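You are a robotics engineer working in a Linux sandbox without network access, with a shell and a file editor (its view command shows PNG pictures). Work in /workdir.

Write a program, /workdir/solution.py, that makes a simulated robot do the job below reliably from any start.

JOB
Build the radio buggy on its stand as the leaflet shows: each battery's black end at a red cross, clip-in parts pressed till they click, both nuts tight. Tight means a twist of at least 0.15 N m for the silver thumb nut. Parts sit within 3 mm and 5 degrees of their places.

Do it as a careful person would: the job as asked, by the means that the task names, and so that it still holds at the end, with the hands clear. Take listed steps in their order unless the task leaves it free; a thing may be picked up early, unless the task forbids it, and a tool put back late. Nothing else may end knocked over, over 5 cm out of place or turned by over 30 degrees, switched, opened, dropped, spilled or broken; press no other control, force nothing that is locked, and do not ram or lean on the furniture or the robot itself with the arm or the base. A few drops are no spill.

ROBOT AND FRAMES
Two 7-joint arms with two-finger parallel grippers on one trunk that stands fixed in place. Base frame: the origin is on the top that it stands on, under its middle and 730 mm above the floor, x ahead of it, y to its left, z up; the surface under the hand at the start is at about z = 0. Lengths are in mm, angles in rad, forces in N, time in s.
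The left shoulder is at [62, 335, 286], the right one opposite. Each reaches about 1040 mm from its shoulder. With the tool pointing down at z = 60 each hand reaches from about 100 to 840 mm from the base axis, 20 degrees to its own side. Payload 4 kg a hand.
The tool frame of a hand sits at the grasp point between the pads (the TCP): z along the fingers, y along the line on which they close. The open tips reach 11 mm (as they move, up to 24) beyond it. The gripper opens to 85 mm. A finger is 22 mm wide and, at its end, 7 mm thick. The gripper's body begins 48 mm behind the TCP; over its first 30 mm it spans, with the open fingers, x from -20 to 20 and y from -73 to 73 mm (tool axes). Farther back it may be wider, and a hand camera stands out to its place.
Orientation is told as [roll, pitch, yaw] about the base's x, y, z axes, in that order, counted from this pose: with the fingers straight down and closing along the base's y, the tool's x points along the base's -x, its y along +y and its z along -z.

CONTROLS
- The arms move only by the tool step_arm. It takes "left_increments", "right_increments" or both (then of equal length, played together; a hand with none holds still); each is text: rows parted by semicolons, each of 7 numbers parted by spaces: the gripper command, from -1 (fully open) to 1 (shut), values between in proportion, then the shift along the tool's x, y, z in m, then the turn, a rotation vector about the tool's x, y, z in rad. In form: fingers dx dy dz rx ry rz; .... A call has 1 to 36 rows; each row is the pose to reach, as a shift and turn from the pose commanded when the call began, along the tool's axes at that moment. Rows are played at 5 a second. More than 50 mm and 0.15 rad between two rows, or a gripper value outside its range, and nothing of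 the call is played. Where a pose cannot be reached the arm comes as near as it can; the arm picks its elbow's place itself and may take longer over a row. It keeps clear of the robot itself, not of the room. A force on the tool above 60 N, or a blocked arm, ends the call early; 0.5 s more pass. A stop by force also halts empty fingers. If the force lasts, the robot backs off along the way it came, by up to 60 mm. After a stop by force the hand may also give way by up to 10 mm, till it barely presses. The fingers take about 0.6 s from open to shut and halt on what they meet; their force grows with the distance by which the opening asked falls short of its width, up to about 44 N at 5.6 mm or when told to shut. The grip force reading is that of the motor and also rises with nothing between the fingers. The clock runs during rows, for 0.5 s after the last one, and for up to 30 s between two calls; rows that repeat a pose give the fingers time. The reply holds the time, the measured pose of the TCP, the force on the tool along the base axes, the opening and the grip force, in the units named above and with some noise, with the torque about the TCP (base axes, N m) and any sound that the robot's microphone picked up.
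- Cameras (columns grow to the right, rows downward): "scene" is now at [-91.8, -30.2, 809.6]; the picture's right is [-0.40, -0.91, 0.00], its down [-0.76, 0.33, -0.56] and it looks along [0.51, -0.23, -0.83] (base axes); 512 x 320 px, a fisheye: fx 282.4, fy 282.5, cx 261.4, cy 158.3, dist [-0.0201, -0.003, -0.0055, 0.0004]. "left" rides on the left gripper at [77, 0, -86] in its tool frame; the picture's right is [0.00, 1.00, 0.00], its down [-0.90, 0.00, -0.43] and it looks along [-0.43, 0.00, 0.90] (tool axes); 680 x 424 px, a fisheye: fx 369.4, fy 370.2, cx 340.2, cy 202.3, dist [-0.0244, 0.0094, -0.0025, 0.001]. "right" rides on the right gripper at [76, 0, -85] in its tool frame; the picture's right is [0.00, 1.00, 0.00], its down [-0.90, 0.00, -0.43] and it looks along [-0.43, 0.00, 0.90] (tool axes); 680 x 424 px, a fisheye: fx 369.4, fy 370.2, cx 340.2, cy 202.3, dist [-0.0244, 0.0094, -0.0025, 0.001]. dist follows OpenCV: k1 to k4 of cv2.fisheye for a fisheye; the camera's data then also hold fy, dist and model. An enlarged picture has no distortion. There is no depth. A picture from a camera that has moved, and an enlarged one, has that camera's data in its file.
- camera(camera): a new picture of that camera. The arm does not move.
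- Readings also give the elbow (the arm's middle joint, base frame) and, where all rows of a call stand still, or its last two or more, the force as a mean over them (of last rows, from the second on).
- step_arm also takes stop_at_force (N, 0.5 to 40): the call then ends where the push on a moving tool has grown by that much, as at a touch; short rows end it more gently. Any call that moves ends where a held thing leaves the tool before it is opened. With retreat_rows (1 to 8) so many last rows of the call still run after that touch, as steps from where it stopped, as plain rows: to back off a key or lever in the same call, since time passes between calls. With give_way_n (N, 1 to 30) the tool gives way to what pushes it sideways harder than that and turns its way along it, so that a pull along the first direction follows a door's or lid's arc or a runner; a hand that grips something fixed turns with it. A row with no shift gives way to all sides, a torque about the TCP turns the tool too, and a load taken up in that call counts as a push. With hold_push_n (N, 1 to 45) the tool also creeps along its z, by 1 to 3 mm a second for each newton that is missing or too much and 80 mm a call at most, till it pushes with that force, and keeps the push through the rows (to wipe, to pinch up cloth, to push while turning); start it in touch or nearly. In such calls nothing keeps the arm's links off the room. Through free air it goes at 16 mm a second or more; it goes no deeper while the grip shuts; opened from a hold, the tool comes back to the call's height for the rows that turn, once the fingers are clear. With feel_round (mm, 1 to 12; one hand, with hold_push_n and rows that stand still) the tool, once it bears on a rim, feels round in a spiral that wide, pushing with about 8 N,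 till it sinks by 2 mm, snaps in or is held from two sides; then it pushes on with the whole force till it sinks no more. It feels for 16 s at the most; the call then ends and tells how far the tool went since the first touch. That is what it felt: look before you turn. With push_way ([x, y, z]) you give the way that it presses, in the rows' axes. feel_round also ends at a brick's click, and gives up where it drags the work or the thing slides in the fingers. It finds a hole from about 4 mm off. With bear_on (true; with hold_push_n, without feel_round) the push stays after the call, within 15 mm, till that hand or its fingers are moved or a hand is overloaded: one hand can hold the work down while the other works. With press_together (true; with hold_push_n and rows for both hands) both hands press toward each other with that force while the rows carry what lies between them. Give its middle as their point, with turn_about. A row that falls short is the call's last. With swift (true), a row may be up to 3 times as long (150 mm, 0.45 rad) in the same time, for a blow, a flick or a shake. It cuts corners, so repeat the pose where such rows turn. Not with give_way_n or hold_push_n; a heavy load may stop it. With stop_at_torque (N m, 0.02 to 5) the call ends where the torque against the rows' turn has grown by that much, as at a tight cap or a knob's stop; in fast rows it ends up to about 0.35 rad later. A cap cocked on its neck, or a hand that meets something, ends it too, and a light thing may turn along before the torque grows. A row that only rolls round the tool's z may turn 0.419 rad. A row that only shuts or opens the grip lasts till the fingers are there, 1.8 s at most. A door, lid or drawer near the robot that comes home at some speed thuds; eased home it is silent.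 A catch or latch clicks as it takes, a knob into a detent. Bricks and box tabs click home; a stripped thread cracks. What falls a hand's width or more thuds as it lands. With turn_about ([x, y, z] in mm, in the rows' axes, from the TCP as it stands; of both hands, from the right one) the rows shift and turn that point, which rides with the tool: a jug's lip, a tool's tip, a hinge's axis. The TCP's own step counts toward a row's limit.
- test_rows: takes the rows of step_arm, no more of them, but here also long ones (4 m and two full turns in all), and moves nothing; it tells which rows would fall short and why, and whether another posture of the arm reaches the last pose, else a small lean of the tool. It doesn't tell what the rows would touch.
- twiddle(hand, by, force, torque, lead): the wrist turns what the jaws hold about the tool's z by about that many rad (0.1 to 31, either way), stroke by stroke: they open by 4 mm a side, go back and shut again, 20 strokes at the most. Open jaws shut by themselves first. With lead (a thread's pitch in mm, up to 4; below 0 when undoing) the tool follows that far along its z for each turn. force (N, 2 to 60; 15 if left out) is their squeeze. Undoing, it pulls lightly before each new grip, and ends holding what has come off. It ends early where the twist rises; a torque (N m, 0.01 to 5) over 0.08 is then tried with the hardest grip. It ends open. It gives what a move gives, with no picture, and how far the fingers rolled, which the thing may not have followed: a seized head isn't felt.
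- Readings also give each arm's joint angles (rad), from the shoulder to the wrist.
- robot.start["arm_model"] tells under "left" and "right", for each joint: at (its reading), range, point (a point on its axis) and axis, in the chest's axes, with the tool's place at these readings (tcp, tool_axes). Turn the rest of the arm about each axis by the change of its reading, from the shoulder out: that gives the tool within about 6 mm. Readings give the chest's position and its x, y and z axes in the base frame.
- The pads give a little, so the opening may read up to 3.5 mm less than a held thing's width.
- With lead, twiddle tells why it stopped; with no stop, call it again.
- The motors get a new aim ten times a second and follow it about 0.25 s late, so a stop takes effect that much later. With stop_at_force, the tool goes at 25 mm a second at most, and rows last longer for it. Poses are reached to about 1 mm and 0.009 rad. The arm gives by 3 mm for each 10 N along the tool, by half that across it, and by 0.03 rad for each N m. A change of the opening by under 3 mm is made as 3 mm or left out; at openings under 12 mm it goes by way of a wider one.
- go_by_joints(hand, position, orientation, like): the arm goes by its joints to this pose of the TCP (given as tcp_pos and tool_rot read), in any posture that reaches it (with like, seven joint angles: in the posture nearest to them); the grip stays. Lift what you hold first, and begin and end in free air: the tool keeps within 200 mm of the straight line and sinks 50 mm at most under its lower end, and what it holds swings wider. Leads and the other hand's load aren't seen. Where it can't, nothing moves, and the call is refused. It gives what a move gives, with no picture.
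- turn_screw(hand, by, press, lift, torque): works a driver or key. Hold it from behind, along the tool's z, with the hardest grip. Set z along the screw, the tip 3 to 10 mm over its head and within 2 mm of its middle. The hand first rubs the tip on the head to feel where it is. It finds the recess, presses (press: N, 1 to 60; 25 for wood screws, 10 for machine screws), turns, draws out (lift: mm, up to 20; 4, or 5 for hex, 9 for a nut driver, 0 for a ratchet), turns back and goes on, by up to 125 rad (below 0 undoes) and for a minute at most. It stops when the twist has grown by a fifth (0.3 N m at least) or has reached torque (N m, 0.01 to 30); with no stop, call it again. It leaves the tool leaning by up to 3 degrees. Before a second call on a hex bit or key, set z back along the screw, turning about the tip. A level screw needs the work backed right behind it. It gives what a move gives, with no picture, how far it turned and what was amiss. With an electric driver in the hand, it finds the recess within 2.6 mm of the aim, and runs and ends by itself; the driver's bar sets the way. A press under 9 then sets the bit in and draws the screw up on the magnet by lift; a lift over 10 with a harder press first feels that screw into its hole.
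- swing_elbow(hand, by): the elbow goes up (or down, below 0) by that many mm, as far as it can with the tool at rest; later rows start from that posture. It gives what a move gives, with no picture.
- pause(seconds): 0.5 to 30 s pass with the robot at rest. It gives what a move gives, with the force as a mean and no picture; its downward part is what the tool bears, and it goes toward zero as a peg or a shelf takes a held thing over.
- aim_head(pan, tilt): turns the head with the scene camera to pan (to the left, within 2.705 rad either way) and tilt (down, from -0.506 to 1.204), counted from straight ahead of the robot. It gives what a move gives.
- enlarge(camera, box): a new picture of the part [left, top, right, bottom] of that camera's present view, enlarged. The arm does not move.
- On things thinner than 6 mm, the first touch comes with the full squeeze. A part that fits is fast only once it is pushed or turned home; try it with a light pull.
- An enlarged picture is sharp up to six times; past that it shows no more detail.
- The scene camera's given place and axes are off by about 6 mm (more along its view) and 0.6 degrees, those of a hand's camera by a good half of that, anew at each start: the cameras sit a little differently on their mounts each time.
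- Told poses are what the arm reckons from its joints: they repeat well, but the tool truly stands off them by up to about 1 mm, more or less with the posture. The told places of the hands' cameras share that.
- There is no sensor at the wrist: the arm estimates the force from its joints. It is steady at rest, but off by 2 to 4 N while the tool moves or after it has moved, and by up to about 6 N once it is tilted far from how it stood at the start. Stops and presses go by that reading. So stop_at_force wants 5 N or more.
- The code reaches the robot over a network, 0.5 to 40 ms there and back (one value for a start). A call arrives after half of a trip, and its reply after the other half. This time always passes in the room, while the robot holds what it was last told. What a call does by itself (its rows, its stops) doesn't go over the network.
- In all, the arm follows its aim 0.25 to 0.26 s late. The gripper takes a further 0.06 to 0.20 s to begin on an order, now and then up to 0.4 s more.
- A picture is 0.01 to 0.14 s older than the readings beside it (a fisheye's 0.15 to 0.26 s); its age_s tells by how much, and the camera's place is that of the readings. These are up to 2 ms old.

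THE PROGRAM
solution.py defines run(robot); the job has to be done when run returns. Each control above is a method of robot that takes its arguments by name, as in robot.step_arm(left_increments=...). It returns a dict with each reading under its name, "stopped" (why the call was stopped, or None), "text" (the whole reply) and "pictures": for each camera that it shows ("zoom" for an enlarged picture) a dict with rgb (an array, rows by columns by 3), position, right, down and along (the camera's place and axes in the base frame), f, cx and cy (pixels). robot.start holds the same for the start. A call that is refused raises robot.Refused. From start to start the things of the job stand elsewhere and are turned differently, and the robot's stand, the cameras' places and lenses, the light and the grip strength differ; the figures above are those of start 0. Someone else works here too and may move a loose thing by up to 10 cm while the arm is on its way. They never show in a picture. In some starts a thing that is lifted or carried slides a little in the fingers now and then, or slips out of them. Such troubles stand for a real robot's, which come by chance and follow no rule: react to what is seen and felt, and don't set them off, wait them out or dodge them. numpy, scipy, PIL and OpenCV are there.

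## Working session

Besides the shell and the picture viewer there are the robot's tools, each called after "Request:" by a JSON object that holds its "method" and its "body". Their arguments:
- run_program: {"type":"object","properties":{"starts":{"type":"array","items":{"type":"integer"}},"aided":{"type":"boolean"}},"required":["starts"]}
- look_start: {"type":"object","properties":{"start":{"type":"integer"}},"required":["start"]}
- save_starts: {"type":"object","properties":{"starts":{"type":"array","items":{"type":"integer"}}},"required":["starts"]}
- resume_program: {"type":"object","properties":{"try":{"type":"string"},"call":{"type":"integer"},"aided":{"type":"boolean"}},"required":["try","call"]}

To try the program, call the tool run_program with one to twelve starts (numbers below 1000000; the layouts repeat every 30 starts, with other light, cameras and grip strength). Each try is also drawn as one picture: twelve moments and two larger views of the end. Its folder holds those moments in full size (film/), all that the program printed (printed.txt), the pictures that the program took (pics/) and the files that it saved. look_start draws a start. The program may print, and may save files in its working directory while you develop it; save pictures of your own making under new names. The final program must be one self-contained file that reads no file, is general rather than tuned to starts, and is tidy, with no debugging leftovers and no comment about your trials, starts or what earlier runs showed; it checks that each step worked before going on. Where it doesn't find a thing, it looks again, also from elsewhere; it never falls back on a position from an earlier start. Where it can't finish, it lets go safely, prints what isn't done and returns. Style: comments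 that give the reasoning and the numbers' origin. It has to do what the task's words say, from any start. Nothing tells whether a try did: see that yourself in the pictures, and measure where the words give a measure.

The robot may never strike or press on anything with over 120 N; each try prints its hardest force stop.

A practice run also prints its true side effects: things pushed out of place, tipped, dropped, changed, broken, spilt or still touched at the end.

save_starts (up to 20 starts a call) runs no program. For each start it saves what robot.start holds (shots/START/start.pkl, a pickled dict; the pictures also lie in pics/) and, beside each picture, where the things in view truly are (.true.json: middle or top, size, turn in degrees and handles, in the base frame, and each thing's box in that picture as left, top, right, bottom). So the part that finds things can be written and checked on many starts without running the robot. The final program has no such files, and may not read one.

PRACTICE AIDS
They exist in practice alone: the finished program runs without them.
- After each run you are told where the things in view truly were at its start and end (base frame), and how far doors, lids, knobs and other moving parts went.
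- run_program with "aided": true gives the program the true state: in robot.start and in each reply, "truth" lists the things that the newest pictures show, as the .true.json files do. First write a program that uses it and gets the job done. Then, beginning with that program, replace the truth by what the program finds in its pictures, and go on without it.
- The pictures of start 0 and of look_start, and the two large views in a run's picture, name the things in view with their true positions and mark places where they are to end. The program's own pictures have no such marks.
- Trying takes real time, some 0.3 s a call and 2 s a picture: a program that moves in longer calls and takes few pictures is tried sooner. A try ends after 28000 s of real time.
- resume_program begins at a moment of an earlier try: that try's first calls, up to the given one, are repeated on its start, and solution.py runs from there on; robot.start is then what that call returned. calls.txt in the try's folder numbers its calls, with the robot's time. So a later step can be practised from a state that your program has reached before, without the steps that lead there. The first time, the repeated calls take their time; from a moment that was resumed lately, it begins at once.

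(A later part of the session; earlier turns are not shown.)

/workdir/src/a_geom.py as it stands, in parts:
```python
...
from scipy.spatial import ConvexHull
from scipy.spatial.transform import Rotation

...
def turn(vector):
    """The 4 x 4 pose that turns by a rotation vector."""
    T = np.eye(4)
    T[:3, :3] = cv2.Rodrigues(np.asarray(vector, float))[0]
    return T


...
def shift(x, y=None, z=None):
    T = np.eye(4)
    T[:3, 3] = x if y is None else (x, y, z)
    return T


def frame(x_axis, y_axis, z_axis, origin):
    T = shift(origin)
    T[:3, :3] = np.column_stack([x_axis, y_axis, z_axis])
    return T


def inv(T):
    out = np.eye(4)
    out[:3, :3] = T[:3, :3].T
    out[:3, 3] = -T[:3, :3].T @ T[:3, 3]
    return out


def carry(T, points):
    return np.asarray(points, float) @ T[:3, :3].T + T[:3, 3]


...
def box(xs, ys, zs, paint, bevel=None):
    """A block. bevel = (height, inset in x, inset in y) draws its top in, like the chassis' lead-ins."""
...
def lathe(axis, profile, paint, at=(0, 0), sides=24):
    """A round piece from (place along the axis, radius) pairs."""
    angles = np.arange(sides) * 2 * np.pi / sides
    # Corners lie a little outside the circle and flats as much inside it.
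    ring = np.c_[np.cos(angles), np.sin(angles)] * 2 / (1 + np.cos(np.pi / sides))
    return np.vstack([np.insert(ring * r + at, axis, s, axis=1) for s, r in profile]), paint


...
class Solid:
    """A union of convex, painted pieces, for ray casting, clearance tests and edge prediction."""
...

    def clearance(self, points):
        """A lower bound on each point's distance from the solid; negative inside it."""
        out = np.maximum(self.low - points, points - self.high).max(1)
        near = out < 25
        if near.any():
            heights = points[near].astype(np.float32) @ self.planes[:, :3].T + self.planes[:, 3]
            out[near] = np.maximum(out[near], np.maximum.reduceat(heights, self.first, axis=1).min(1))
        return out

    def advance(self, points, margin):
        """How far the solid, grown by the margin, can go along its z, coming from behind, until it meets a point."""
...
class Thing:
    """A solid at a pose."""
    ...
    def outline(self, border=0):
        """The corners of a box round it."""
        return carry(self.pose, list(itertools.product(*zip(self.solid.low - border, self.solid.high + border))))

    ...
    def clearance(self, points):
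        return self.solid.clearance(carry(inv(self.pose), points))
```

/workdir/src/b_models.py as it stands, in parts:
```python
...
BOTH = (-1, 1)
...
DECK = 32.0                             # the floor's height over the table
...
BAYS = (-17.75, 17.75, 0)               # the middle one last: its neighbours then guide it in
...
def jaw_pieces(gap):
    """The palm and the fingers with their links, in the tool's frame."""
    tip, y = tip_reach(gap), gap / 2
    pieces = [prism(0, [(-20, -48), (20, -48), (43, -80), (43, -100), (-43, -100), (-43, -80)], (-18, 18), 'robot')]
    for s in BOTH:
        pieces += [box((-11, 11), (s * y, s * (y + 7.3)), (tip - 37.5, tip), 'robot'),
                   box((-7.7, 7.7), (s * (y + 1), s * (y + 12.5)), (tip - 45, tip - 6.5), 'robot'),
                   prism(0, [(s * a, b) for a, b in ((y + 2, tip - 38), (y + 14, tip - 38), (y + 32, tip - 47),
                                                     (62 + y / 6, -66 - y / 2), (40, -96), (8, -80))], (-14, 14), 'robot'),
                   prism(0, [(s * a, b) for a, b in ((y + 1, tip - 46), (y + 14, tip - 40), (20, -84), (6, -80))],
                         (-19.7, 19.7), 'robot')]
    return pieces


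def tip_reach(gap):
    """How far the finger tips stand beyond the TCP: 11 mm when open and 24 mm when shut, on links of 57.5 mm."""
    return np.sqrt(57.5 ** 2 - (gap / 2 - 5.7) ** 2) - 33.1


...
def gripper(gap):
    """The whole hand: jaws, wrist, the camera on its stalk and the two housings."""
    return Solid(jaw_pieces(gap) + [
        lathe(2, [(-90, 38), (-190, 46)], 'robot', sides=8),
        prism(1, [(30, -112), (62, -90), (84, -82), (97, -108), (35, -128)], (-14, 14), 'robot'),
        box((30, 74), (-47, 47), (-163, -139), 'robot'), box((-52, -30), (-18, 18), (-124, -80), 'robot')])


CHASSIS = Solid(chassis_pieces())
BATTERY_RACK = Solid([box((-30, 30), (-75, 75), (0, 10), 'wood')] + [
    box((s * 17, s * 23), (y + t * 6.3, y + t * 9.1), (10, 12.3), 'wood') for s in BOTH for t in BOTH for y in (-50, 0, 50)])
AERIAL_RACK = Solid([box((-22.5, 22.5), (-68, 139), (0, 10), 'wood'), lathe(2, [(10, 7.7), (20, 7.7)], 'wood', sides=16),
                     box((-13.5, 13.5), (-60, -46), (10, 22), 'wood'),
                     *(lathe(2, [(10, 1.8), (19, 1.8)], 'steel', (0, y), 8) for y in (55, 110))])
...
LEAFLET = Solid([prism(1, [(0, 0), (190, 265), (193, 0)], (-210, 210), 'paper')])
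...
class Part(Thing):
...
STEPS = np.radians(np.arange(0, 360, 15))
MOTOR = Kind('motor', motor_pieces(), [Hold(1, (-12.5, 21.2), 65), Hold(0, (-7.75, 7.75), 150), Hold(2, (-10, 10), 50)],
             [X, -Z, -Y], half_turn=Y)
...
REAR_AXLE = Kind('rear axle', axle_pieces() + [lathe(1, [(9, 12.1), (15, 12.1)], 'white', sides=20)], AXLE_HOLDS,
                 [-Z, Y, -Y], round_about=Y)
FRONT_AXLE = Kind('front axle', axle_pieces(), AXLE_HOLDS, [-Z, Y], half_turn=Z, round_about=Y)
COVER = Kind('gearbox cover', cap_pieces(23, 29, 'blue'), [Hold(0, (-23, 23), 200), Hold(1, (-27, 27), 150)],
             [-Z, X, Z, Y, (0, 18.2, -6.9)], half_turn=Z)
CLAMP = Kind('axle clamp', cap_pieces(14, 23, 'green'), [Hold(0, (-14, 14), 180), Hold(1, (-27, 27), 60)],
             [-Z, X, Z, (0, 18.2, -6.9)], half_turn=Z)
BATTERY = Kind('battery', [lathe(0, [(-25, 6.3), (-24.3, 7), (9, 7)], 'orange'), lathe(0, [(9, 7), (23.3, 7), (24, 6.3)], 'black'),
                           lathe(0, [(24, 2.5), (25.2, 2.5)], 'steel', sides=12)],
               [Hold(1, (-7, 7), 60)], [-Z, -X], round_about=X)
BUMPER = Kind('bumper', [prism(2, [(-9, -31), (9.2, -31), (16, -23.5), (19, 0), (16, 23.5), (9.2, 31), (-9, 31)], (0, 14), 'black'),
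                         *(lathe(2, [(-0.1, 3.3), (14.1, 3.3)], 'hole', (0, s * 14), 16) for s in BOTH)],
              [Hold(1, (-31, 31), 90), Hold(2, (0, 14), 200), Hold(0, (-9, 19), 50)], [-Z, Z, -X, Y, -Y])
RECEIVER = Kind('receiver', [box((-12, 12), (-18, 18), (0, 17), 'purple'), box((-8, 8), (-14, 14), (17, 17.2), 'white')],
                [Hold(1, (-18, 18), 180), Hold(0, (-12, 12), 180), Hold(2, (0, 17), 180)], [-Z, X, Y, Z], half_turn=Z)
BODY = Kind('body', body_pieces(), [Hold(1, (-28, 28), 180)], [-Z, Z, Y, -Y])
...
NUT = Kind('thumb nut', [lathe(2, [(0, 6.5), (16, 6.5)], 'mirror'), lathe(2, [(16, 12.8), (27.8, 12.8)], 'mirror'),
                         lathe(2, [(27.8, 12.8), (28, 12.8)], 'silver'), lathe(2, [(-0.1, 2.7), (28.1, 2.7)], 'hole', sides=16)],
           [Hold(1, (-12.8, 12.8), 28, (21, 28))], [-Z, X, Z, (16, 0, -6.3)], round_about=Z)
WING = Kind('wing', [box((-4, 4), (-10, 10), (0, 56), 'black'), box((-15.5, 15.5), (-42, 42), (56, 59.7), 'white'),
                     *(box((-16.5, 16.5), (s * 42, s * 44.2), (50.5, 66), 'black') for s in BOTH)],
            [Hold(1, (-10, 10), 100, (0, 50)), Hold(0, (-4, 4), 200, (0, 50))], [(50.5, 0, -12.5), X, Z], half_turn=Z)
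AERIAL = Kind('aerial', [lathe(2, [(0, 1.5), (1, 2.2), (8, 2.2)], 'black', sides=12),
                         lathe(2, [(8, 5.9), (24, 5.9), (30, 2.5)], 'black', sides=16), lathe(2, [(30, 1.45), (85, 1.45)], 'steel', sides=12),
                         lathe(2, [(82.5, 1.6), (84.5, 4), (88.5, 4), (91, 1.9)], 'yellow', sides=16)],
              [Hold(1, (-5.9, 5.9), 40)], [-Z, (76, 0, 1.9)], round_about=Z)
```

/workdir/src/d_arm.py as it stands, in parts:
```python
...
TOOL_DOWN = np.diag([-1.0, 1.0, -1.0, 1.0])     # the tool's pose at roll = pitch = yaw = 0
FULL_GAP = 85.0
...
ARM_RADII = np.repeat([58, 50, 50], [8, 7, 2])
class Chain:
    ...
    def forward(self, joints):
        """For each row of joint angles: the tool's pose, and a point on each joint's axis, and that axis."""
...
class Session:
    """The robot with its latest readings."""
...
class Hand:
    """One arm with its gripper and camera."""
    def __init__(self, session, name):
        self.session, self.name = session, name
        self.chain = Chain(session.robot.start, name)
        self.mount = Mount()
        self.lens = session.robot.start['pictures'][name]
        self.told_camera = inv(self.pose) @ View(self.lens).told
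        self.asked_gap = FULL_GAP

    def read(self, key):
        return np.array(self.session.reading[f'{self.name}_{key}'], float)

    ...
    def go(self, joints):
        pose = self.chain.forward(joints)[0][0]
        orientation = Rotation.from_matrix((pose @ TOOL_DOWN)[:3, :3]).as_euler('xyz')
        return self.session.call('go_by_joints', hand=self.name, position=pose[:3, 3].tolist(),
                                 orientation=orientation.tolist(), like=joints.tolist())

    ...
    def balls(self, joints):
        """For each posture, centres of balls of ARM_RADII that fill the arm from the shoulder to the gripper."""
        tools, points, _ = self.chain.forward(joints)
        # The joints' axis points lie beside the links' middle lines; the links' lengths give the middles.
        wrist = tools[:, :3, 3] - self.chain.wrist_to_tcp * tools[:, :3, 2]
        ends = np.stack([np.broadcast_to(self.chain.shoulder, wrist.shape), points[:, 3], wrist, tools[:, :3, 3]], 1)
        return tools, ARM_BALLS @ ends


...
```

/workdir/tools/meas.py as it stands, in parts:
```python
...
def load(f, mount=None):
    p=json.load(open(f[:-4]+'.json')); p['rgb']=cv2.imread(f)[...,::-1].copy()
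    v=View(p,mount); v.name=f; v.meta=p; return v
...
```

```bash
cd /workdir && python3 - <<'E'
s=open('src/d_arm.py').read()
s=s.replace("        # The joints' axis points lie beside the links' middle lines; the links' lengths give the middles.\n","")
s=s.replace('''"""For each posture, centres of balls of ARM_RADII that fill the arm from the shoulder to the gripper."""''','''"""For each posture, the tool's pose and the centres of balls that fill the arm from shoulder to gripper."""''')
open('src/d_arm.py','w').write(s)
E
cat > src/e_room.py <<'E'


# ---------------------------------------------------------------- keeping clear of things

class Trouble(Exception):
    """A step did not work out."""


class Room:
    """Everything that is known to stand about."""

    def __init__(self, hands):
        self.hands = hands
        self.chassis = None
        self.racks, self.parts = [], []
        # Tall things, of which the whole arm has to keep clear: at first the head's pole and the arms' own feet.
        columns = [((-10, 0), 58, 900)] + [(hand.chain.shoulder[:2], 52, 340) for hand in hands]
        self.pole, *self.feet = (Thing(Solid([lathe(2, [(0, r), (top, r)], 'robot', at, 8)]), np.eye(4)) for at, r, top in columns)
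        self.furniture = [self.pole]

    @property
    def things(self):
        """The low things on the table."""
        return [thing for thing in (self.chassis, *self.racks, *self.parts) if thing is not None]

    def skin_near(self, point, but=None):
        """Surface points of the low things that a hand working at this point could touch."""
        near = [carry(thing.pose, thing.solid.skin(2)) for thing in self.things
                if thing is not but and np.linalg.norm(thing.middle - point) < 190 + thing.solid.radius]
        points = np.vstack([np.empty((0, 3)), *near])
        return points[np.linalg.norm(points - point, axis=1) < 220].astype(np.float32)

    def spare(self, hand, joints, gap, load=None, low=True):
        """For each posture, how far arm, hand and load stay from all else; with low false, only from tall things.

        load: a part and the tool's pose in that part's frame.
        """
        tools, balls = hand.balls(joints)
        skin = gripper(gap).skin(14)
        if load:
            skin = np.vstack([skin, carry(inv(load[1]), load[0].solid.skin(8))])
        skin = skin @ tools[:, :3, :3].transpose(0, 2, 1) + tools[:, None, :3, 3]
        least = np.minimum(skin[..., 2].min(1) if low else np.inf, (balls[..., 2] - ARM_RADII).min(1))
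        small = [thing for thing in self.things if not load or thing is not load[0]] if low else []
        lowest, highest = skin.min((0, 1)), skin.max((0, 1))
        for thing in (*self.furniture, *self.feet, *small):
            corners = thing.outline(60)
            if (corners.min(0) < highest).all() and (corners.max(0) > lowest).all():
                least = np.minimum(least, thing.clearance(skin.reshape(-1, 3)).reshape(len(tools), -1).min(1))
        for thing in (*self.furniture, self.feet[1 - self.hands.index(hand)]):
            least = np.minimum(least, (thing.clearance(balls.reshape(-1, 3), 120).reshape(len(tools), -1) - ARM_RADII).min(1))
        # The other arm counts as balls too, with two more for its hand.
        other = self.hands[1 - self.hands.index(hand)]
        (tool,), (its_balls,) = other.balls(other.joints if other.resting is None else other.resting)
        its_balls = np.vstack([its_balls, carry(tool, [(0, 0, -50), (30, 0, -115)])])
        its_radii = np.r_[ARM_RADII, 85, 80]
        for points, radii in ((balls, ARM_RADII), (skin[:, ::4], 8)):
            gaps = (cdist(points.reshape(-1, 3), its_balls) - its_radii).min(1).reshape(len(tools), -1) - radii
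            least = np.minimum(least, gaps.min(1))
        return least

    def posture(self, hand, poses, gap, load=None, low=False):
        """Joint angles for the first of some nearby poses, all of which can be reached; with a cost for tight spots."""
        best = None, np.inf
        for swivel in (0, 0.35, -0.35, 0.7, -0.7):
            if best[1] <= abs(swivel):
                break
            joints = [hand.chain.posture(pose, swivel) for pose in poses]
            if any(q is None for q in joints) or np.ptp(joints, axis=0).max() > 0.9:
                continue
            spare = self.spare(hand, np.array(joints), gap, load, low).min()
            cost = abs(swivel) + max(0, 30 - spare) / 15
            if spare > 12 and cost < best[1]:
                best = joints[0], cost
        return best

    def route(self, hand, goal, load=None):
        """Postures to pass on the way to the goal, as low as is clear: a part that slips then has not far to fall."""
        start, gap = hand.joints, round(hand.gap)
        # Where either end is itself in a tight spot, the way need only be no tighter.
        margin = min(11, self.spare(hand, np.array([start, goal]), gap, load).min() - 1.5)
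        known = {}

        def clear(a, b):
            key = a.tobytes(), b.tobytes()
            if key not in known:
                count = 2 + int(np.abs(b - a) @ (60, 60, 40, 50, 25, 30, 12))      # steps of 12 mm or less
                known[key] = all(self.spare(hand, chunk, gap, load).min() >= margin
                                 for chunk in np.array_split(np.linspace(a, b, count), 1 + count // 20))
            return known[key]

        def reach(pose):
            return self.posture(hand, [pose], gap, load, low=True)[0]

        def ways():
            yield [goal]
            first, last, middle = hand.chain.forward([start, goal, (start + goal) / 2])[0]
            middle[:3, 3] = (first[:3, 3] + last[:3, 3]) / 2
            top = max(first[2, 3], last[2, 3])
            for rise in (0, 25, 55, 95, 150, 220):
                up, over, down = (reach(shift(Z * (top + rise - pose[2, 3])) @ pose) for pose in (first, middle, last))
                yield from ([up, goal], [down, goal], [up, down, goal], [up, over, down, goal])
            # Walls and the leaflet are got round by way of the open middle of the table.
            for height, (x, y) in itertools.product((150, 280), itertools.product((330, 230, 420), (0, 200, -200))):
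                up, down = (reach(shift(Z * max(0, height - 60 - pose[2, 3])) @ pose) for pose in (first, last))
                a, b = (reach(shift((x, y, height) - pose[:3, 3]) @ pose) for pose in (first, last))
                yield from ([a, b, goal], [up, a, b, down, goal], [up, a, b, goal], [a, b, down, goal])

        for way in ways():
            if all(q is not None for q in way) and all(clear(a, b) for a, b in zip([start, *way], way)):
                return way
        raise Trouble(f'the {hand.name} arm has no clear way')

    def travel(self, hand, goal, load=None):
        hand.resting = None
        for joints in self.route(hand, goal, load):
            if np.abs(joints - hand.joints).max() > 0.02:
                stopped = hand.go(joints)['stopped']
                if stopped:
                    raise Trouble(stopped)

    def parking(self, hand):
        """A posture out of the other arm's way: drawn in, on its own side, and as far out as the walls allow."""
        side = np.sign(hand.chain.shoulder[1])
        for y in (480, 420, 360, 300, 260):
            pose = shift(340, side * y, 270) @ turn(Z * side * 2.4) @ TOOL_DOWN
            joints = hand.chain.posture(pose)
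            if self.spare(hand, joints, FULL_GAP).min() > 25:
                break
        return joints

    def make_way(self, hand):
        """Parks the other arm."""
        other = self.hands[1 - self.hands.index(hand)]
        if other.resting is None:
            joints = self.parking(other)
            self.travel(other, joints)
            other.resting = joints


# ---------------------------------------------------------------- choosing a grip

BACK_OFF = 55       # the hand stops this far before a part to look at it
STEEPEST = 1.1      # leaning further than this, the wrist's housings come down on the table


def lean(pose):
    return np.arccos(np.clip(-pose[2, 2], -1, 1))


@functools.cache
def grips(kind):
    """Ways to hold a kind of part: the hold, the tool's pose with the tips at the patch's near edge, and the patch seen from there."""
    out = []
    for hold in kind.holds:
        patch, closing = hold.patch(kind.solid), np.eye(3)[hold.axis]
        ahead = -Z if hold.axis != 2 else -X
        spins = kind.round_about is not None and abs(kind.round_about @ closing) > 0.9
        for roll, sign in itertools.product(STEPS[:1] if spins else STEPS, BOTH):
            along = turn(closing * roll)[:3, :3] @ ahead
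            pose = frame(np.cross(sign * closing, along), sign * closing, along, patch.mean(0))
            pose = pose @ shift(Z * (carry(inv(pose), patch)[:, 2].min() - 0.5 - tip_reach(hold.width)))
            out.append((hold, pose, carry(inv(pose), patch)[:, ::2] - (0, tip_reach(hold.width))))
    return out


def free_depth(tool, points, gaps, margin, table=True):
    """How far the hand can come forward from this pose without touching the points or the table."""
    local, least = carry(inv(tool), points).astype(np.float32), np.inf
    for gap in gaps:
        solid = gripper(min(FULL_GAP, gap))
        least = min(least, solid.advance(local, margin))
        if table:
            least = min(least, (carry(tool, solid.corners)[:, 2].min() - 1.5) / -tool[2, 2])
    return least


class Plan:
    """Which hand takes a part how, and the pose in which it lets go of it."""

    def __init__(self, cost, hand, hold, grip, start, goal, opening, joints):
        self.cost, self.hand, self.hold, self.opening = cost, hand, hold, opening
        self.grip, self.start, self.goal = grip, start, goal     # the tool in the part's frame; the part's two poses
        self.joints = joints                                     # the posture before the part


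def plan_move(room, part, goals, hands, now=None):
    """The best plan that takes the part, without a change of grip, to one of the goals; None if there is none."""
    kind, things = part.kind, {}
    starts = [part.pose @ twin for twin in kind.twins]
    options = []
    for g, (hold, pose, patch) in enumerate(grips(kind)):
        leans = [[(k, lean(end @ pose)) for k, end in enumerate(ends)] for ends in (starts, goals)]
        pairs = [(a, b, 0.8 * first ** 2 + 1.6 * second ** 2)
                 for (a, first), (b, second) in itertools.product(*([e for e in ends if e[1] < STEEPEST] for ends in leans))]
        if not pairs:
            continue
        centre = carry(inv(pose), kind.solid.middle)[0]
        for side in np.arange(2 * np.floor((patch[:, 0].min() - 8) / 2), patch[:, 0].max() + 9, 2):
            if (np.abs(patch[:, 0] - side) < 10.5).sum() > 0.55 * hold.enough and abs(side - centre) < 45:
                options += [(cost + abs(side - centre) / 30, g, side, a, b) for a, b, cost in pairs]

    @functools.cache
    def own_depth(g, side):
        hold, pose, patch = grips(kind)[g]
        gaps = (hold.width + 1.5, hold.width + 14)
        return min(free_depth(pose @ shift(side * X), kind.solid.skin(2), gaps, 0.4, table=False), patch[:, 1].max() + 1.5, 26)

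    @functools.cache
    def depth_at(g, side, k, opening):
        """At the start (with an opening) or at a goal."""
        hold, pose, _ = grips(kind)[g]
        end = starts[k] if opening else goals[k]
        key = tuple(carry(end, kind.solid.middle).round(-1))
        if key not in things:
            things[key] = room.skin_near(np.array(key), but=part)
        gaps = (hold.width, hold.width + (opening or 4))
        return free_depth(end @ pose @ shift(side * X), things[key], gaps, 1.5 if opening else 0.8)

    def covered(g, side, depth):
        hold, _, patch = grips(kind)[g]
        return ((np.abs(patch[:, 0] - side) < 10.5) & (patch[:, 1] < depth)).sum() / hold.enough

    @functools.cache
    def arm_at(hand, g, side, k, opening, depth):
        hold, pose, _ = grips(kind)[g]
        tool = (starts[k] if opening else goals[k]) @ pose @ shift(side, 0, depth)
        poses = [tool @ shift(-BACK_OFF * Z), tool, shift(40 * Z) @ tool]
        return room.posture(hand, poses, min(FULL_GAP, round(hold.width) + opening))

    best = None
    for base, g, side, a, b in sorted(options):
        if best and base >= best.cost - 0.25:
            break
        hold, pose, _ = grips(kind)[g]
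        depth = own_depth(g, side)
        if covered(g, side, depth) < 0.55 or covered(g, side, min(depth, depth_at(g, side, b, 0))) < 0.55:
            continue
        for opening, crowded in ((14, 0), (7, 0.5)):
            deepest = min(depth, depth_at(g, side, b, 0), depth_at(g, side, a, opening))
            share = covered(g, side, deepest)
            cost = base + crowded + 4 * max(0, 1 - share)
            if share < 0.55 or (best and cost >= best.cost):
                continue
            for hand in hands:
                (taking, first), (leaving, second) = (arm_at(hand, g, side, k, o, round(deepest)) for k, o in ((a, opening), (b, 0)))
                if taking is None or leaving is None:
                    continue
                total = cost + first + second + 0.04 * np.abs(leaving - taking).max()
                if now is not None:
                    total += 0.3 * np.abs(taking - now).max()
                if not best or total < best.cost:
                    best = Plan(total, hand, hold, pose @ shift(side, 0, deepest), starts[a], goals[b], opening, taking)
    return best
E
python3 - <<'E'
s=open('/workdir/src/a_geom.py').read()
s=s.replace("from scipy.spatial.transform","from scipy.spatial.distance import cdist\nfrom scipy.spatial.transform")
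s=s.replace('''    def clearance(self, points):
        """A lower bound on each point's distance from the solid; negative inside it."""''','''    def clearance(self, points, exact_within=25):
        """A lower bound on each point's distance from the solid; negative inside it."""''')
s=s.replace("near = out < 25","near = out < exact_within")
s=s.replace('''    def clearance(self, points):
        return self.solid.clearance(carry(inv(self.pose), points))''','''    def clearance(self, points, exact_within=25):
        return self.solid.clearance(carry(inv(self.pose), points), exact_within)''')
open('/workdir/src/a_geom.py','w').write(s)
s=open('/workdir/src/d_arm.py').read()
s=s.replace("        self.asked_gap = FULL_GAP\n\n    def read","        self.asked_gap = FULL_GAP\n        self.resting = None     # its posture while it is parked\n\n    def read")
open('/workdir/src/d_arm.py','w').write(s)
E
cat > tools/truth.py <<'E'
def truth_kind(name):
    return {'geared rear axle': REAR_AXLE, 'plain front axle': FRONT_AXLE, 'buggy body': BODY, 'toy motor': MOTOR, 'gearbox cover': COVER, 'axle clamp': CLAMP,
            'orange battery': BATTERY, 'radio receiver': RECEIVER, 'buggy bumper': BUMPER, 'silver thumb nut': NUT, 'buggy aerial': AERIAL, 'buggy wing': WING}.get(name)
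def truth_part(t):
    k = truth_kind(t['name']); yaw = np.radians(t['yaw']); R = np.eye(4)
    if k is MOTOR: yaw -= np.pi / 2; R = turn(Y * np.pi / 2)
    if k is WING: R = turn(-Y * np.radians(t['tilt']))
    return Part(k, shift(t['centre']) @ turn(Z * yaw) @ R @ shift(-k.solid.middle))
def truth_room(room, T):
    T = list({(t['name'], *t['centre']): t for t in T}.values())
    room.parts = [truth_part(t) for t in T if truth_kind(t['name'])]
    yc = [t['centre'][1] for t in T if t['name'] == 'buggy aerial'][0] + 295
    room.chassis = Thing(CHASSIS, shift(310, yc, DECK) @ turn(-Z * np.pi / 2))
    room.racks = [Thing(BATTERY_RACK, shift(440, yc + 251, 0)), Thing(AERIAL_RACK, shift(450, yc - 295, 0))]
    l = [t for t in T if t['name'] == 'buggy leaflet'][0]
    room.furniture += [Thing(LEAFLET, shift(*l['centre'][:2], 0) @ turn(Z * np.radians(l['yaw'] + 90)) @ shift(-96.5, 0, 0)),
        Thing(Solid([box((-300, 900), (yc + 580, yc + 900), (0, 1200), 'robot')]), np.eye(4)),
        Thing(Solid([box((735, 900), (-1200, 1200), (0, 1200), 'robot')]), np.eye(4)),
        Thing(Solid([box((670, 900), (-1200, yc - 250), (170, 270), 'robot')]), np.eye(4))]
E
cat > tools/offline.py <<'E'
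import sys, json, glob, pickle, time
exec(''.join(open(f).read() for f in sorted(glob.glob('/workdir/src/[a-y]_*.py')))+open('/workdir/tools/truth.py').read())
np.set_printoptions(suppress=True, precision=2, linewidth=200)
class Fake:
    def __init__(s,n): s.start=pickle.load(open('/workdir/shots/%d/start.pkl'%n,'rb'))
def setup(n):
    S=Session(Fake(n)); H=[Hand(S,'left'),Hand(S,'right')]; room=Room(H)
    T=[]
    for f in glob.glob('/workdir/shots/%d/pics/*.true.json'%n):
        J=json.load(open(f)); T+=J if isinstance(J,list) else J['things']
    truth_room(room,T)
    for h in H: h.resting=room.parking(h)
    return room,H
E
cat > /tmp/t.py <<'E'
exec(open('/workdir/tools/offline.py').read())
ST=[(MOTOR,(-66,-6.5,13),0),(REAR_AXLE,(-82,0,13),0),(COVER,(-76,0,0),0),(FRONT_AXLE,(82,0,13),0),(CLAMP,(82,0,0),0),(BATTERY,(-8,BAYS[0],7),3.5),(BATTERY,(-8,BAYS[1],7),3.5),(BATTERY,(-8,0,7),9.5),
(BUMPER,(110,0,0),0),(RECEIVER,(38,0,0),0),(BODY,(0,0,32),0),(NUT,(-44,0,34.5),0),(NUT,(60,0,34.5),0),(AERIAL,(-76,13,35.6),0),(WING,(-110.4,0,0),0)]
for n in map(int,sys.argv[1:]):
    room,H=setup(n); print('start',n,len(room.parts))
    for kind,pos,up in ST:
        P=[p for p in room.parts if p.kind is kind and not p.fitted]
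        goal=room.chassis.pose@shift(pos)
        if not P: room.parts.append(Part(kind,goal)); room.parts[-1].fitted=True; continue
        t=time.time(); pl=plan_move(room,P[0],[shift(up*Z)@goal@tw for tw in kind.twins],H)
        if pl is None: print('  %-14s NONE'%kind.name,P[0].middle.round(),'%.1fs'%(time.time()-t))
        else:
            A,B=pl.start@pl.grip,pl.goal@pl.grip; tip=carry(inv(room.chassis.pose)@B,(0,0,tip_reach(pl.hold.width)))
            print('  %-14s %-5s cost %.2f ax %d open %2d lean %2.0f %2.0f'%(kind.name,pl.hand.name,pl.cost,pl.hold.axis,pl.opening,np.degrees(lean(A)),np.degrees(lean(B))),'tip',tip.round(1),'cam',(inv(room.chassis.pose)@B)[:3,0].round(1),'%.1fs'%(time.time()-t))
        P[0].pose=goal; P[0].fitted=True
E
python3 /tmp/t.py 0 3
```

```text
start 0 15
  motor          NONE [392. 183.   8.] 3.3s
  rear axle      right cost 0.02 ax 1 open 14 lean  0  0 tip [-82.  44.  19.] cam [1. 0. 0.] 0.1s
  gearbox cover  left  cost 0.64 ax 0 open 14 lean  0  0 tip [-76.   16.   12.8] cam [ 0. -1.  0.] 2.1s
  front axle     left  cost 0.06 ax 1 open 14 lean  0  0 tip [82. 44. 19.] cam [1. 0. 0.] 0.5s
  axle clamp     left  cost 0.72 ax 0 open 14 lean  0  0 tip [82.  16.  10.8] cam [ 0. -1.  0.] 2.1s
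  battery        left  cost 0.05 ax 1 open 14 lean  0  0 tip [ -8.5 -17.8   8.2] cam [1. 0. 0.] 0.1s
  battery        right cost 0.34 ax 1 open 14 lean  0  0 tip [-8.5 17.7  8.2] cam [-1.  0.  0.] 0.3s
  battery        left  cost 0.04 ax 1 open 14 lean  0  0 tip [-8.5  0.  14.5] cam [1. 0. 0.] 0.1s
  bumper         right cost 0.70 ax 1 open 14 lean 15 15 tip [121.   -0.    4.3] cam [-1.  -0.  -0.3] 1.1s
  receiver       left  cost 2.10 ax 1 open 14 lean 30 30 tip [36.4 -0.  11.3] cam [ 0.9 -0.   0.5] 9.3s
  body           right cost 2.11 ax 1 open 14 lean 15 15 tip [43.3 -0.  24.8] cam [ 1.   0.  -0.3] 3.1s
  thumb nut      right cost 0.13 ax 1 open 14 lean  0  0 tip [-43.9   0.   54.4] cam [1. 0. 0.] 0.2s
  thumb nut      right cost 0.29 ax 1 open 14 lean  0  0 tip [59.9  0.1 54.4] cam [ 0.9 -0.5  0. ] 0.9s
  aerial         right cost 0.61 ax 1 open 14 lean 15 15 tip [-78.6  13.   46. ] cam [1.  0.  0.3] 10.8s
  wing           NONE [ 509. -514.   12.] 2.4s
start 3 15
  motor          left  cost 2.83 ax 1 open 14 lean 45 45 tip [-63.6  -2.1   9.7] cam [-0.7 -0.   0.7] 2.2s
  rear axle      right cost 0.01 ax 1 open 14 lean  0  0 tip [-82.  44.  19.] cam [1. 0. 0.] 0.1s
  gearbox cover  left  cost 1.41 ax 0 open 14 lean 30 30 tip [-76.   14.2  16.1] cam [ 0.   0.9 -0.5] 6.9s
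  front axle     left  cost 0.04 ax 1 open 14 lean  0  0 tip [82. 44. 19.] cam [1. 0. 0.] 0.2s
  axle clamp     left  cost 0.73 ax 0 open 14 lean  0  0 tip [82.  16.  10.8] cam [ 0. -1.  0.] 2.3s
  battery        left  cost 0.07 ax 1 open 14 lean  0  0 tip [ -8.5 -17.8   8.2] cam [1. 0. 0.] 0.1s
  battery        left  cost 2.41 ax 1 open 14 lean 15  0 tip [ 5.5 17.7  9.9] cam [-1.  0.  0.] 40.9s
  battery        right cost 0.20 ax 1 open 14 lean  0  0 tip [-8.5  0.  14.5] cam [1. 0. 0.] 0.1s
  bumper         right cost 0.30 ax 1 open 14 lean  0  0 tip [118.    0.    1.5] cam [-1.  0.  0.] 0.2s
  receiver       right cost 0.10 ax 1 open 14 lean  0  0 tip [38.   0.   5.4] cam [1. 0. 0.] 0.0s
  body           left  cost 0.11 ax 1 open 14 lean  0  0 tip [ 8.7  0.  22. ] cam [1. 0. 0.] 0.0s
  thumb nut      left  cost 0.12 ax 1 open 14 lean  0  0 tip [-43.9   0.   56.3] cam [1. 0. 0.] 0.1s
  thumb nut      right cost 0.32 ax 1 open 14 lean  0  0 tip [60.1 -0.1 54.4] cam [ 0.5 -0.9  0. ] 3.6s
  aerial         right cost 0.58 ax 1 open 14 lean 15 15 tip [-78.6  13.   46. ] cam [1.  0.  0.3] 10.1s
  wing           NONE [ 443. -353.   16.] 2.2s
```

```bash
cd /workdir && python3 - <<'E'
s=open('src/b_models.py').read()
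s=s.replace("(-43, -100), (-43, -80)], (-18, 18), 'robot')","(-43, -100), (-43, -80)], (-20, 20), 'robot')")
open('src/b_models.py','w').write(s)
s=open('src/e_room.py').read()
a=s.index("def plan_move(")
s=s[:a]+'''def plan_move(room, part, goals, hands, now=None):
    """The best plan that takes the part, without a change of grip, to one of the goals; None if there is none.

    now: the joint angles of a hand that already stands before the part and had better stay there.
    """
    kind, ways = part.kind, grips(part.kind)
    ends = [part.pose @ twin for twin in kind.twins] + list(goals)
    first_goal = len(kind.twins)

    @functools.cache
    def skin(point):
        return room.skin_near(np.array(point), but=part)

    @functools.cache
    def own_depth(g, side):
        hold, pose, patch = ways[g]
        under = patch[np.abs(patch[:, 0] - side) < 10.5, 1]
        free = free_depth(pose @ shift(side * X), kind.solid.skin(2), (hold.width + 1.5, hold.width + 14), 0.4, table=False)
        return min(free, under.max() + 1.5, under.min() + 26)

    @functools.cache
    def depth_at(g, side, k, opening):
        hold, pose, _ = ways[g]
        points = skin(tuple(carry(ends[k], kind.solid.middle).round(-1)))
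        # A part is found to a millimetre, but is put down more exactly.
        return free_depth(ends[k] @ pose @ shift(side * X), points, (hold.width, hold.width + opening), 1.5 if k < first_goal else 0.8)

    def covered(g, side, depth):
        hold, _, patch = ways[g]
        return ((np.abs(patch[:, 0] - side) < 10.5) & (patch[:, 1] < depth)).sum() / hold.enough

    @functools.cache
    def arm_at(hand, g, side, k):
        hold, pose, _ = ways[g]
        tool = ends[k] @ pose @ shift(side, 0, own_depth(g, side) if covered(g, side, np.inf) else 0)
        poses = [tool @ shift(-BACK_OFF * Z), tool, shift(40 * Z) @ tool]
        return room.posture(hand, poses, min(FULL_GAP, round(hold.width) + 14))

    # Upright hands and grips near the part's middle come first: they are the surest.
    options = []
    for g, (hold, pose, patch) in enumerate(ways):
        upright = [(k, lean(end @ pose)) for k, end in enumerate(ends) if lean(end @ pose) < STEEPEST]
        pairs = [(a, b, 0.8 * first ** 2 + 1.6 * second ** 2)
                 for (a, first), (b, second) in itertools.product(upright, upright) if a < first_goal <= b]
        centre = carry(inv(pose), kind.solid.middle)[0]
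        for side in range(2 * int(patch[:, 0].min() / 2) - 8, int(patch[:, 0].max()) + 9, 2) if pairs else ():
            if covered(g, side, np.inf) > 0.55 and abs(side - centre) < 45:
                options += [(cost + abs(side - centre) / 30, g, side, a, b) for a, b, cost in pairs]
    best = None
    for base, g, side, a, b in sorted(options):
        if best and base >= best.cost - 0.25:
            break
        hold, pose, _ = ways[g]
        depth = own_depth(g, side)
        if covered(g, side, depth) < 0.55 or covered(g, side, min(depth, depth_at(g, side, b, LET_GO))) < 0.55:
            continue
        for opening, crowded in ((14, 0), (7, 0.5)):
            deepest = min(depth, depth_at(g, side, b, LET_GO), depth_at(g, side, a, opening))
            share = covered(g, side, deepest)
            cost = base + crowded + 4 * max(0, 1 - share)
            if share < 0.55 or (best and cost >= best.cost):
                continue
            if covered(g, side, deepest - 1.5) > 1.1:
                deepest -= 1.5
            for hand in hands:
                (taking, first), (leaving, second) = (arm_at(hand, g, 8 * round(side / 8), k) for k in (a, b))
                if taking is None or leaving is None:
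                    continue
                total = cost + first + second + 0.04 * np.abs(leaving - taking).max()
                if now is not None:
                    total += 0.3 * np.abs(taking - now).max()
                if not best or total < best.cost:
                    best = Plan(total, hand, hold, pose @ shift(side, 0, deepest), ends[a], ends[b], opening)
    return best
'''
s=s.replace("opening, joints):\n        self.cost","opening):\n        self.cost").replace("        self.joints = joints                                     # the posture before the part\n","")
s=s.replace("STEEPEST = 1.1 ","LET_GO = 4          # how much the jaws open to let go; they do not make changes under 3 mm\nSTEEPEST = 1.15")
s=s.replace("def posture(self, hand, poses, gap, load=None, low=False):","def posture(self, hand, poses, gap, load=None, low=False, margin=12):").replace("if spare > 12 and","if spare > margin and")
open('src/e_room.py','w').write(s)
E
cp /tmp/t.py tools/t_plan.py; python3 tools/t_plan.py 0 3 1 2 4 5 6 7 8 9 2>&1 | awk '/^start/ || /NONE/ || /wing/ || /motor/ || /aerial/ || /rror/ || $0 ~ /cost [1-9]/' | cut -c1-120
```

```text
start 0 15
  motor          NONE [392. 183.   8.] 3.2s
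  receiver       left  cost 2.10 ax 1 open 14 lean 30 30 tip [36.4 -0.  11.3] cam [ 0.9 -0.   0.5] 9.5s
  body           right cost 1.50 ax 1 open 14 lean 30 30 tip [ 5.5 -0.  27.5] cam [-0.9  0.  -0.5] 3.6s
  aerial         right cost 0.68 ax 1 open 14 lean 15 15 tip [-80.9  13.   46.9] cam [1.  0.  0.3] 12.3s
  wing           NONE [ 509. -514.   12.] 2.5s
start 3 15
  motor          left  cost 2.83 ax 1 open 14 lean 45 45 tip [-63.6  -2.1   9.7] cam [-0.7 -0.   0.7] 2.0s
  gearbox cover  left  cost 1.32 ax 0 open 14 lean 30 30 tip [-76.   14.2  16.1] cam [ 0.   0.9 -0.5] 6.5s
  battery        left  cost 2.30 ax 1 open 14 lean 15  0 tip [ 3.5 17.7  9.9] cam [-1.  0.  0.] 34.0s
  aerial         right cost 0.65 ax 1 open 14 lean 15 15 tip [-80.9  13.   46.9] cam [1.  0.  0.3] 12.6s
  wing           left  cost 1.43 ax 1 open 14 lean 22 45 tip [-109.9   -0.    21.7] cam [-0.7  0.  -0.7] 0.3s
start 1 15
  motor          NONE [236. 431.   8.] 1.9s
  aerial         left  cost 0.74 ax 1 open 14 lean 15 15 tip [-80.9  13.   46.9] cam [1.  0.  0.3] 12.6s
  wing           NONE [ 525. -399.   12.] 2.7s
start 2 15
  motor          NONE [  97. -107.    8.] 2.4s
  gearbox cover  right cost 1.23 ax 0 open 14 lean  0  0 tip [-76.   16.   14.3] cam [0. 1. 0.] 6.0s
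  aerial         right cost 0.66 ax 1 open 14 lean 15 15 tip [-80.9  13.   46.9] cam [1.  0.  0.3] 11.8s
  wing           NONE [ 431. -571.   12.] 2.9s
IndexError: list index out of range
```

```bash
cd /workdir && cat > /tmp/t.py <<'E'
exec(open('/workdir/tools/offline.py').read())
for n,kind,pos in ((0,WING,(-110.4,0,0)),(1,WING,(-110.4,0,0)),(0,MOTOR,(-66,-6.5,13)),(1,MOTOR,(-66,-6.5,13))):
    room,H=setup(n); p=[p for p in room.parts if p.kind is kind][0]; print(n,kind.name,p.pose.round(2)[:3].tolist())
    for g,(hold,pose,patch) in enumerate(grips(kind)):
        if hold.axis!=1: continue
        for ta,tb in itertools.product(kind.twins[:1],kind.twins):
            A=p.pose@ta@pose; B=room.chassis.pose@shift(pos)@tb@pose
            if max(lean(A),lean(B))>STEEPEST: continue
            d=[free_depth(T,room.skin_near(T[:3,3],p),(hold.width,hold.width+o),1) for T,o in ((A,14),(B,4))]
            own=free_depth(pose,kind.solid.skin(2),(hold.width+1.5,hold.width+14),.4,False)
            arms=[]
            for h in H:
                for T in (A,B):
                    T=T@shift(0,0,8); q=[h.chain.posture(t) for t in (T@shift(-55*Z),T,shift(40*Z)@T)]
                    arms.append('noIK' if any(x is None for x in q) else '%.0f'%room.spare(h,np.array(q),34,low=False).min())
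            print('  ',g,'lean %2.0f %2.0f'%(np.degrees(lean(A)),np.degrees(lean(B))),'camz %.1f %.1f'%(A[2,0],B[2,0]),np.round(d+[own],1),arms)
E
python3 /tmp/t.py
```

```text
0 wing [[0.01, -1.0, -0.05, 510.67], [0.26, 0.05, -0.96, -482.17], [0.97, 0.0, 0.26, 3.46]]
   2 lean 60 15 camz 0.9 -0.3 [ 22.7  35.  -12.9] ['noIK', '66', '89', '107']
   2 lean 60 15 camz 0.9 -0.3 [ 22.7  35.  -12.9] ['noIK', '63', '89', '63']
   3 lean 60 15 camz -0.9 0.3 [  2.5  35.  -12.9] ['noIK', '66', '89', '107']
   3 lean 60 15 camz -0.9 0.3 [  2.5  35.  -12.9] ['noIK', '63', '89', '63']
   4 lean 45 30 camz 0.7 -0.5 [ 24.1  30.5 -14.9] ['noIK', '65', '119', '137']
   4 lean 45 30 camz 0.7 -0.5 [ 24.1  30.5 -14.9] ['noIK', '57', '119', '-1']
   5 lean 45 30 camz -0.7 0.5 [ 24.1  30.5 -14.9] ['noIK', '65', '119', '137']
   5 lean 45 30 camz -0.7 0.5 [ 24.1  30.5 -14.9] ['noIK', '57', '119', '-1']
   6 lean 30 45 camz 0.5 -0.7 [ 23.3  25.4 -13.3] ['noIK', 'noIK', '116', 'noIK']
   6 lean 30 45 camz 0.5 -0.7 [ 23.3  26.6 -13.3] ['noIK', '55', '116', '-69']
   7 lean 30 45 camz -0.5 0.7 [ 23.3  25.4 -13.3] ['noIK', 'noIK', '116', 'noIK']
   7 lean 30 45 camz -0.5 0.7 [ 23.3  26.6 -13.3] ['noIK', 'noIK', '116', '-69']
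   8 lean 15 60 camz 0.3 -0.9 [ 21.1 -34.1  26.2] ['noIK', 'noIK', '113', 'noIK']
   8 lean 15 60 camz 0.3 -0.9 [21.1 20.8 26.2] ['noIK', 'noIK', '113', 'noIK']
   9 lean 15 60 camz -0.3 0.9 [21.1 16.  26.2] ['noIK', 'noIK', '113', 'noIK']
   9 lean 15 60 camz -0.3 0.9 [21.1 20.8 26.2] ['noIK', 'noIK', '113', 'noIK']
1 wing [[0.18, 0.73, -0.66, 546.74], [-0.19, 0.68, 0.71, -422.31], [0.97, 0.0, 0.26, 3.46]]
   2 lean 60 15 camz 0.9 -0.3 [-141.9   35.   -12.9] ['25', '71', 'noIK', '68']
   2 lean 60 15 camz 0.9 -0.3 [-141.9   35.   -12.9] ['25', '137', 'noIK', '63']
   3 lean 60 15 camz -0.9 0.3 [-141.9   35.   -12.9] ['27', '71', '27', '68']
   3 lean 60 15 camz -0.9 0.3 [-141.9   35.   -12.9] ['27', '138', '27', '63']
   4 lean 45 30 camz 0.7 -0.5 [-36.5  30.5 -14.9] ['27', '62', 'noIK', '86']
   4 lean 45 30 camz 0.7 -0.5 [-36.5  30.5 -14.9] ['27', '162', 'noIK', '27']
   5 lean 45 30 camz -0.7 0.5 [-26.5  30.5 -14.9] ['25', '62', '26', '86']
   5 lean 45 30 camz -0.7 0.5 [-26.5  30.5 -14.9] ['25', '162', '26', '27']
   6 lean 30 45 camz 0.5 -0.7 [ 23.3  25.4 -13.3] ['35', '65', '35', '107']
   6 lean 30 45 camz 0.5 -0.7 [ 23.3  26.6 -13.3] ['35', 'noIK', '35', 'noIK']
   7 lean 30 45 camz -0.5 0.7 [-19.6  25.4 -13.3] ['35', '65', '34', 'noIK']
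   7 lean 30 45 camz -0.5 0.7 [-19.6  26.6 -13.3] ['35', 'noIK', '34', 'noIK']
   8 lean 15 60 camz 0.3 -0.9 [ 21.1 -34.1  26.2] ['noIK', '63', '51', '123']
   8 lean 15 60 camz 0.3 -0.9 [21.1 20.8 26.2] ['noIK', 'noIK', '51', 'noIK']
   9 lean 15 60 camz -0.3 0.9 [21.1 16.  26.2] ['noIK', '63', '31', 'noIK']
   9 lean 15 60 camz -0.3 0.9 [21.1 20.8 26.2] ['noIK', 'noIK', '31', 'noIK']
0 motor [[-0.0, -0.41, -0.91, 393.77], [0.0, -0.91, 0.41, 186.97], [-1.0, 0.0, 0.0, 8.0]]
   28 lean 60 30 camz 0.9 -0.5 [-20.8   4.6  46.5] ['noIK', '60', 'noIK', '151']
   29 lean 60 30 camz -0.9 0.5 [-22.1   4.6  46.5] ['noIK', '60', 'noIK', '151']
   30 lean 45 45 camz 0.7 -0.7 [ 3.4  0.9 46.6] ['noIK', 'noIK', '-0', 'noIK']
   31 lean 45 45 camz -0.7 0.7 [ 3.4  6.3 46.6] ['-1', 'noIK', '-0', 'noIK']
   32 lean 30 60 camz 0.5 -0.9 [  6.2 -32.   46.5] ['noIK', 'noIK', '27', 'noIK']
   33 lean 30 60 camz -0.5 0.9 [  6.2 -20.8  46.5] ['25', 'noIK', '26', 'noIK']
   40 lean 30 60 camz -0.5 0.9 [  6.2 -18.   46.5] ['noIK', 'noIK', '-34', '-33']
   41 lean 30 60 camz 0.5 -0.9 [  6.2 -18.   46.5] ['noIK', '61', '-33', '-33']
   42 lean 45 45 camz -0.7 0.7 [  3.4 -14.1  46.6] ['noIK', 'noIK', '-11', '-20']
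   43 lean 45 45 camz 0.7 -0.7 [  3.4 -14.1  46.6] ['noIK', '65', '-11', '-20']
   44 lean 60 30 camz -0.9 0.5 [-22.1  -6.2  46.5] ['noIK', '67', '-72', '48']
   45 lean 60 30 camz 0.9 -0.5 [-1.  -6.2 46.5] ['noIK', '67', '-72', '48']
1 motor [[0.0, 0.94, 0.34, 231.91], [-0.0, 0.34, -0.94, 429.51], [-1.0, 0.0, 0.0, 8.0]]
   28 lean 60 30 camz 0.9 -0.5 [-1.   4.6 46.5] ['noIK', '63', 'noIK', '91']
   29 lean 60 30 camz -0.9 0.5 [-22.1   4.6  46.5] ['-206', '63', 'noIK', '91']
   30 lean 45 45 camz 0.7 -0.7 [ 3.4  0.9 46.6] ['noIK', '69', 'noIK', '112']
   31 lean 45 45 camz -0.7 0.7 [ 3.4  6.3 46.6] ['-157', '69', 'noIK', 'noIK']
   32 lean 30 60 camz 0.5 -0.9 [  6.2 -32.   46.5] ['noIK', '65', 'noIK', 'noIK']
   33 lean 30 60 camz -0.5 0.9 [  6.2 -20.8  46.5] ['-81', '65', 'noIK', 'noIK']
   40 lean 30 60 camz -0.5 0.9 [  6.2 -18.   46.5] ['noIK', 'noIK', '45', 'noIK']
   41 lean 30 60 camz 0.5 -0.9 [  6.2 -18.   46.5] ['noIK', 'noIK', '20', 'noIK']
   42 lean 45 45 camz -0.7 0.7 [  3.4 -14.1  46.6] ['121', 'noIK', '65', 'noIK']
   43 lean 45 45 camz 0.7 -0.7 [  3.4 -14.1  46.6] ['noIK', 'noIK', '49', 'noIK']
   44 lean 60 30 camz -0.9 0.5 [-68.2  -6.2  46.5] ['77', '143', '65', '62']
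   45 lean 60 30 camz 0.9 -0.5 [-68.2  -6.2  46.5] ['noIK', '143', '65', '62']
```

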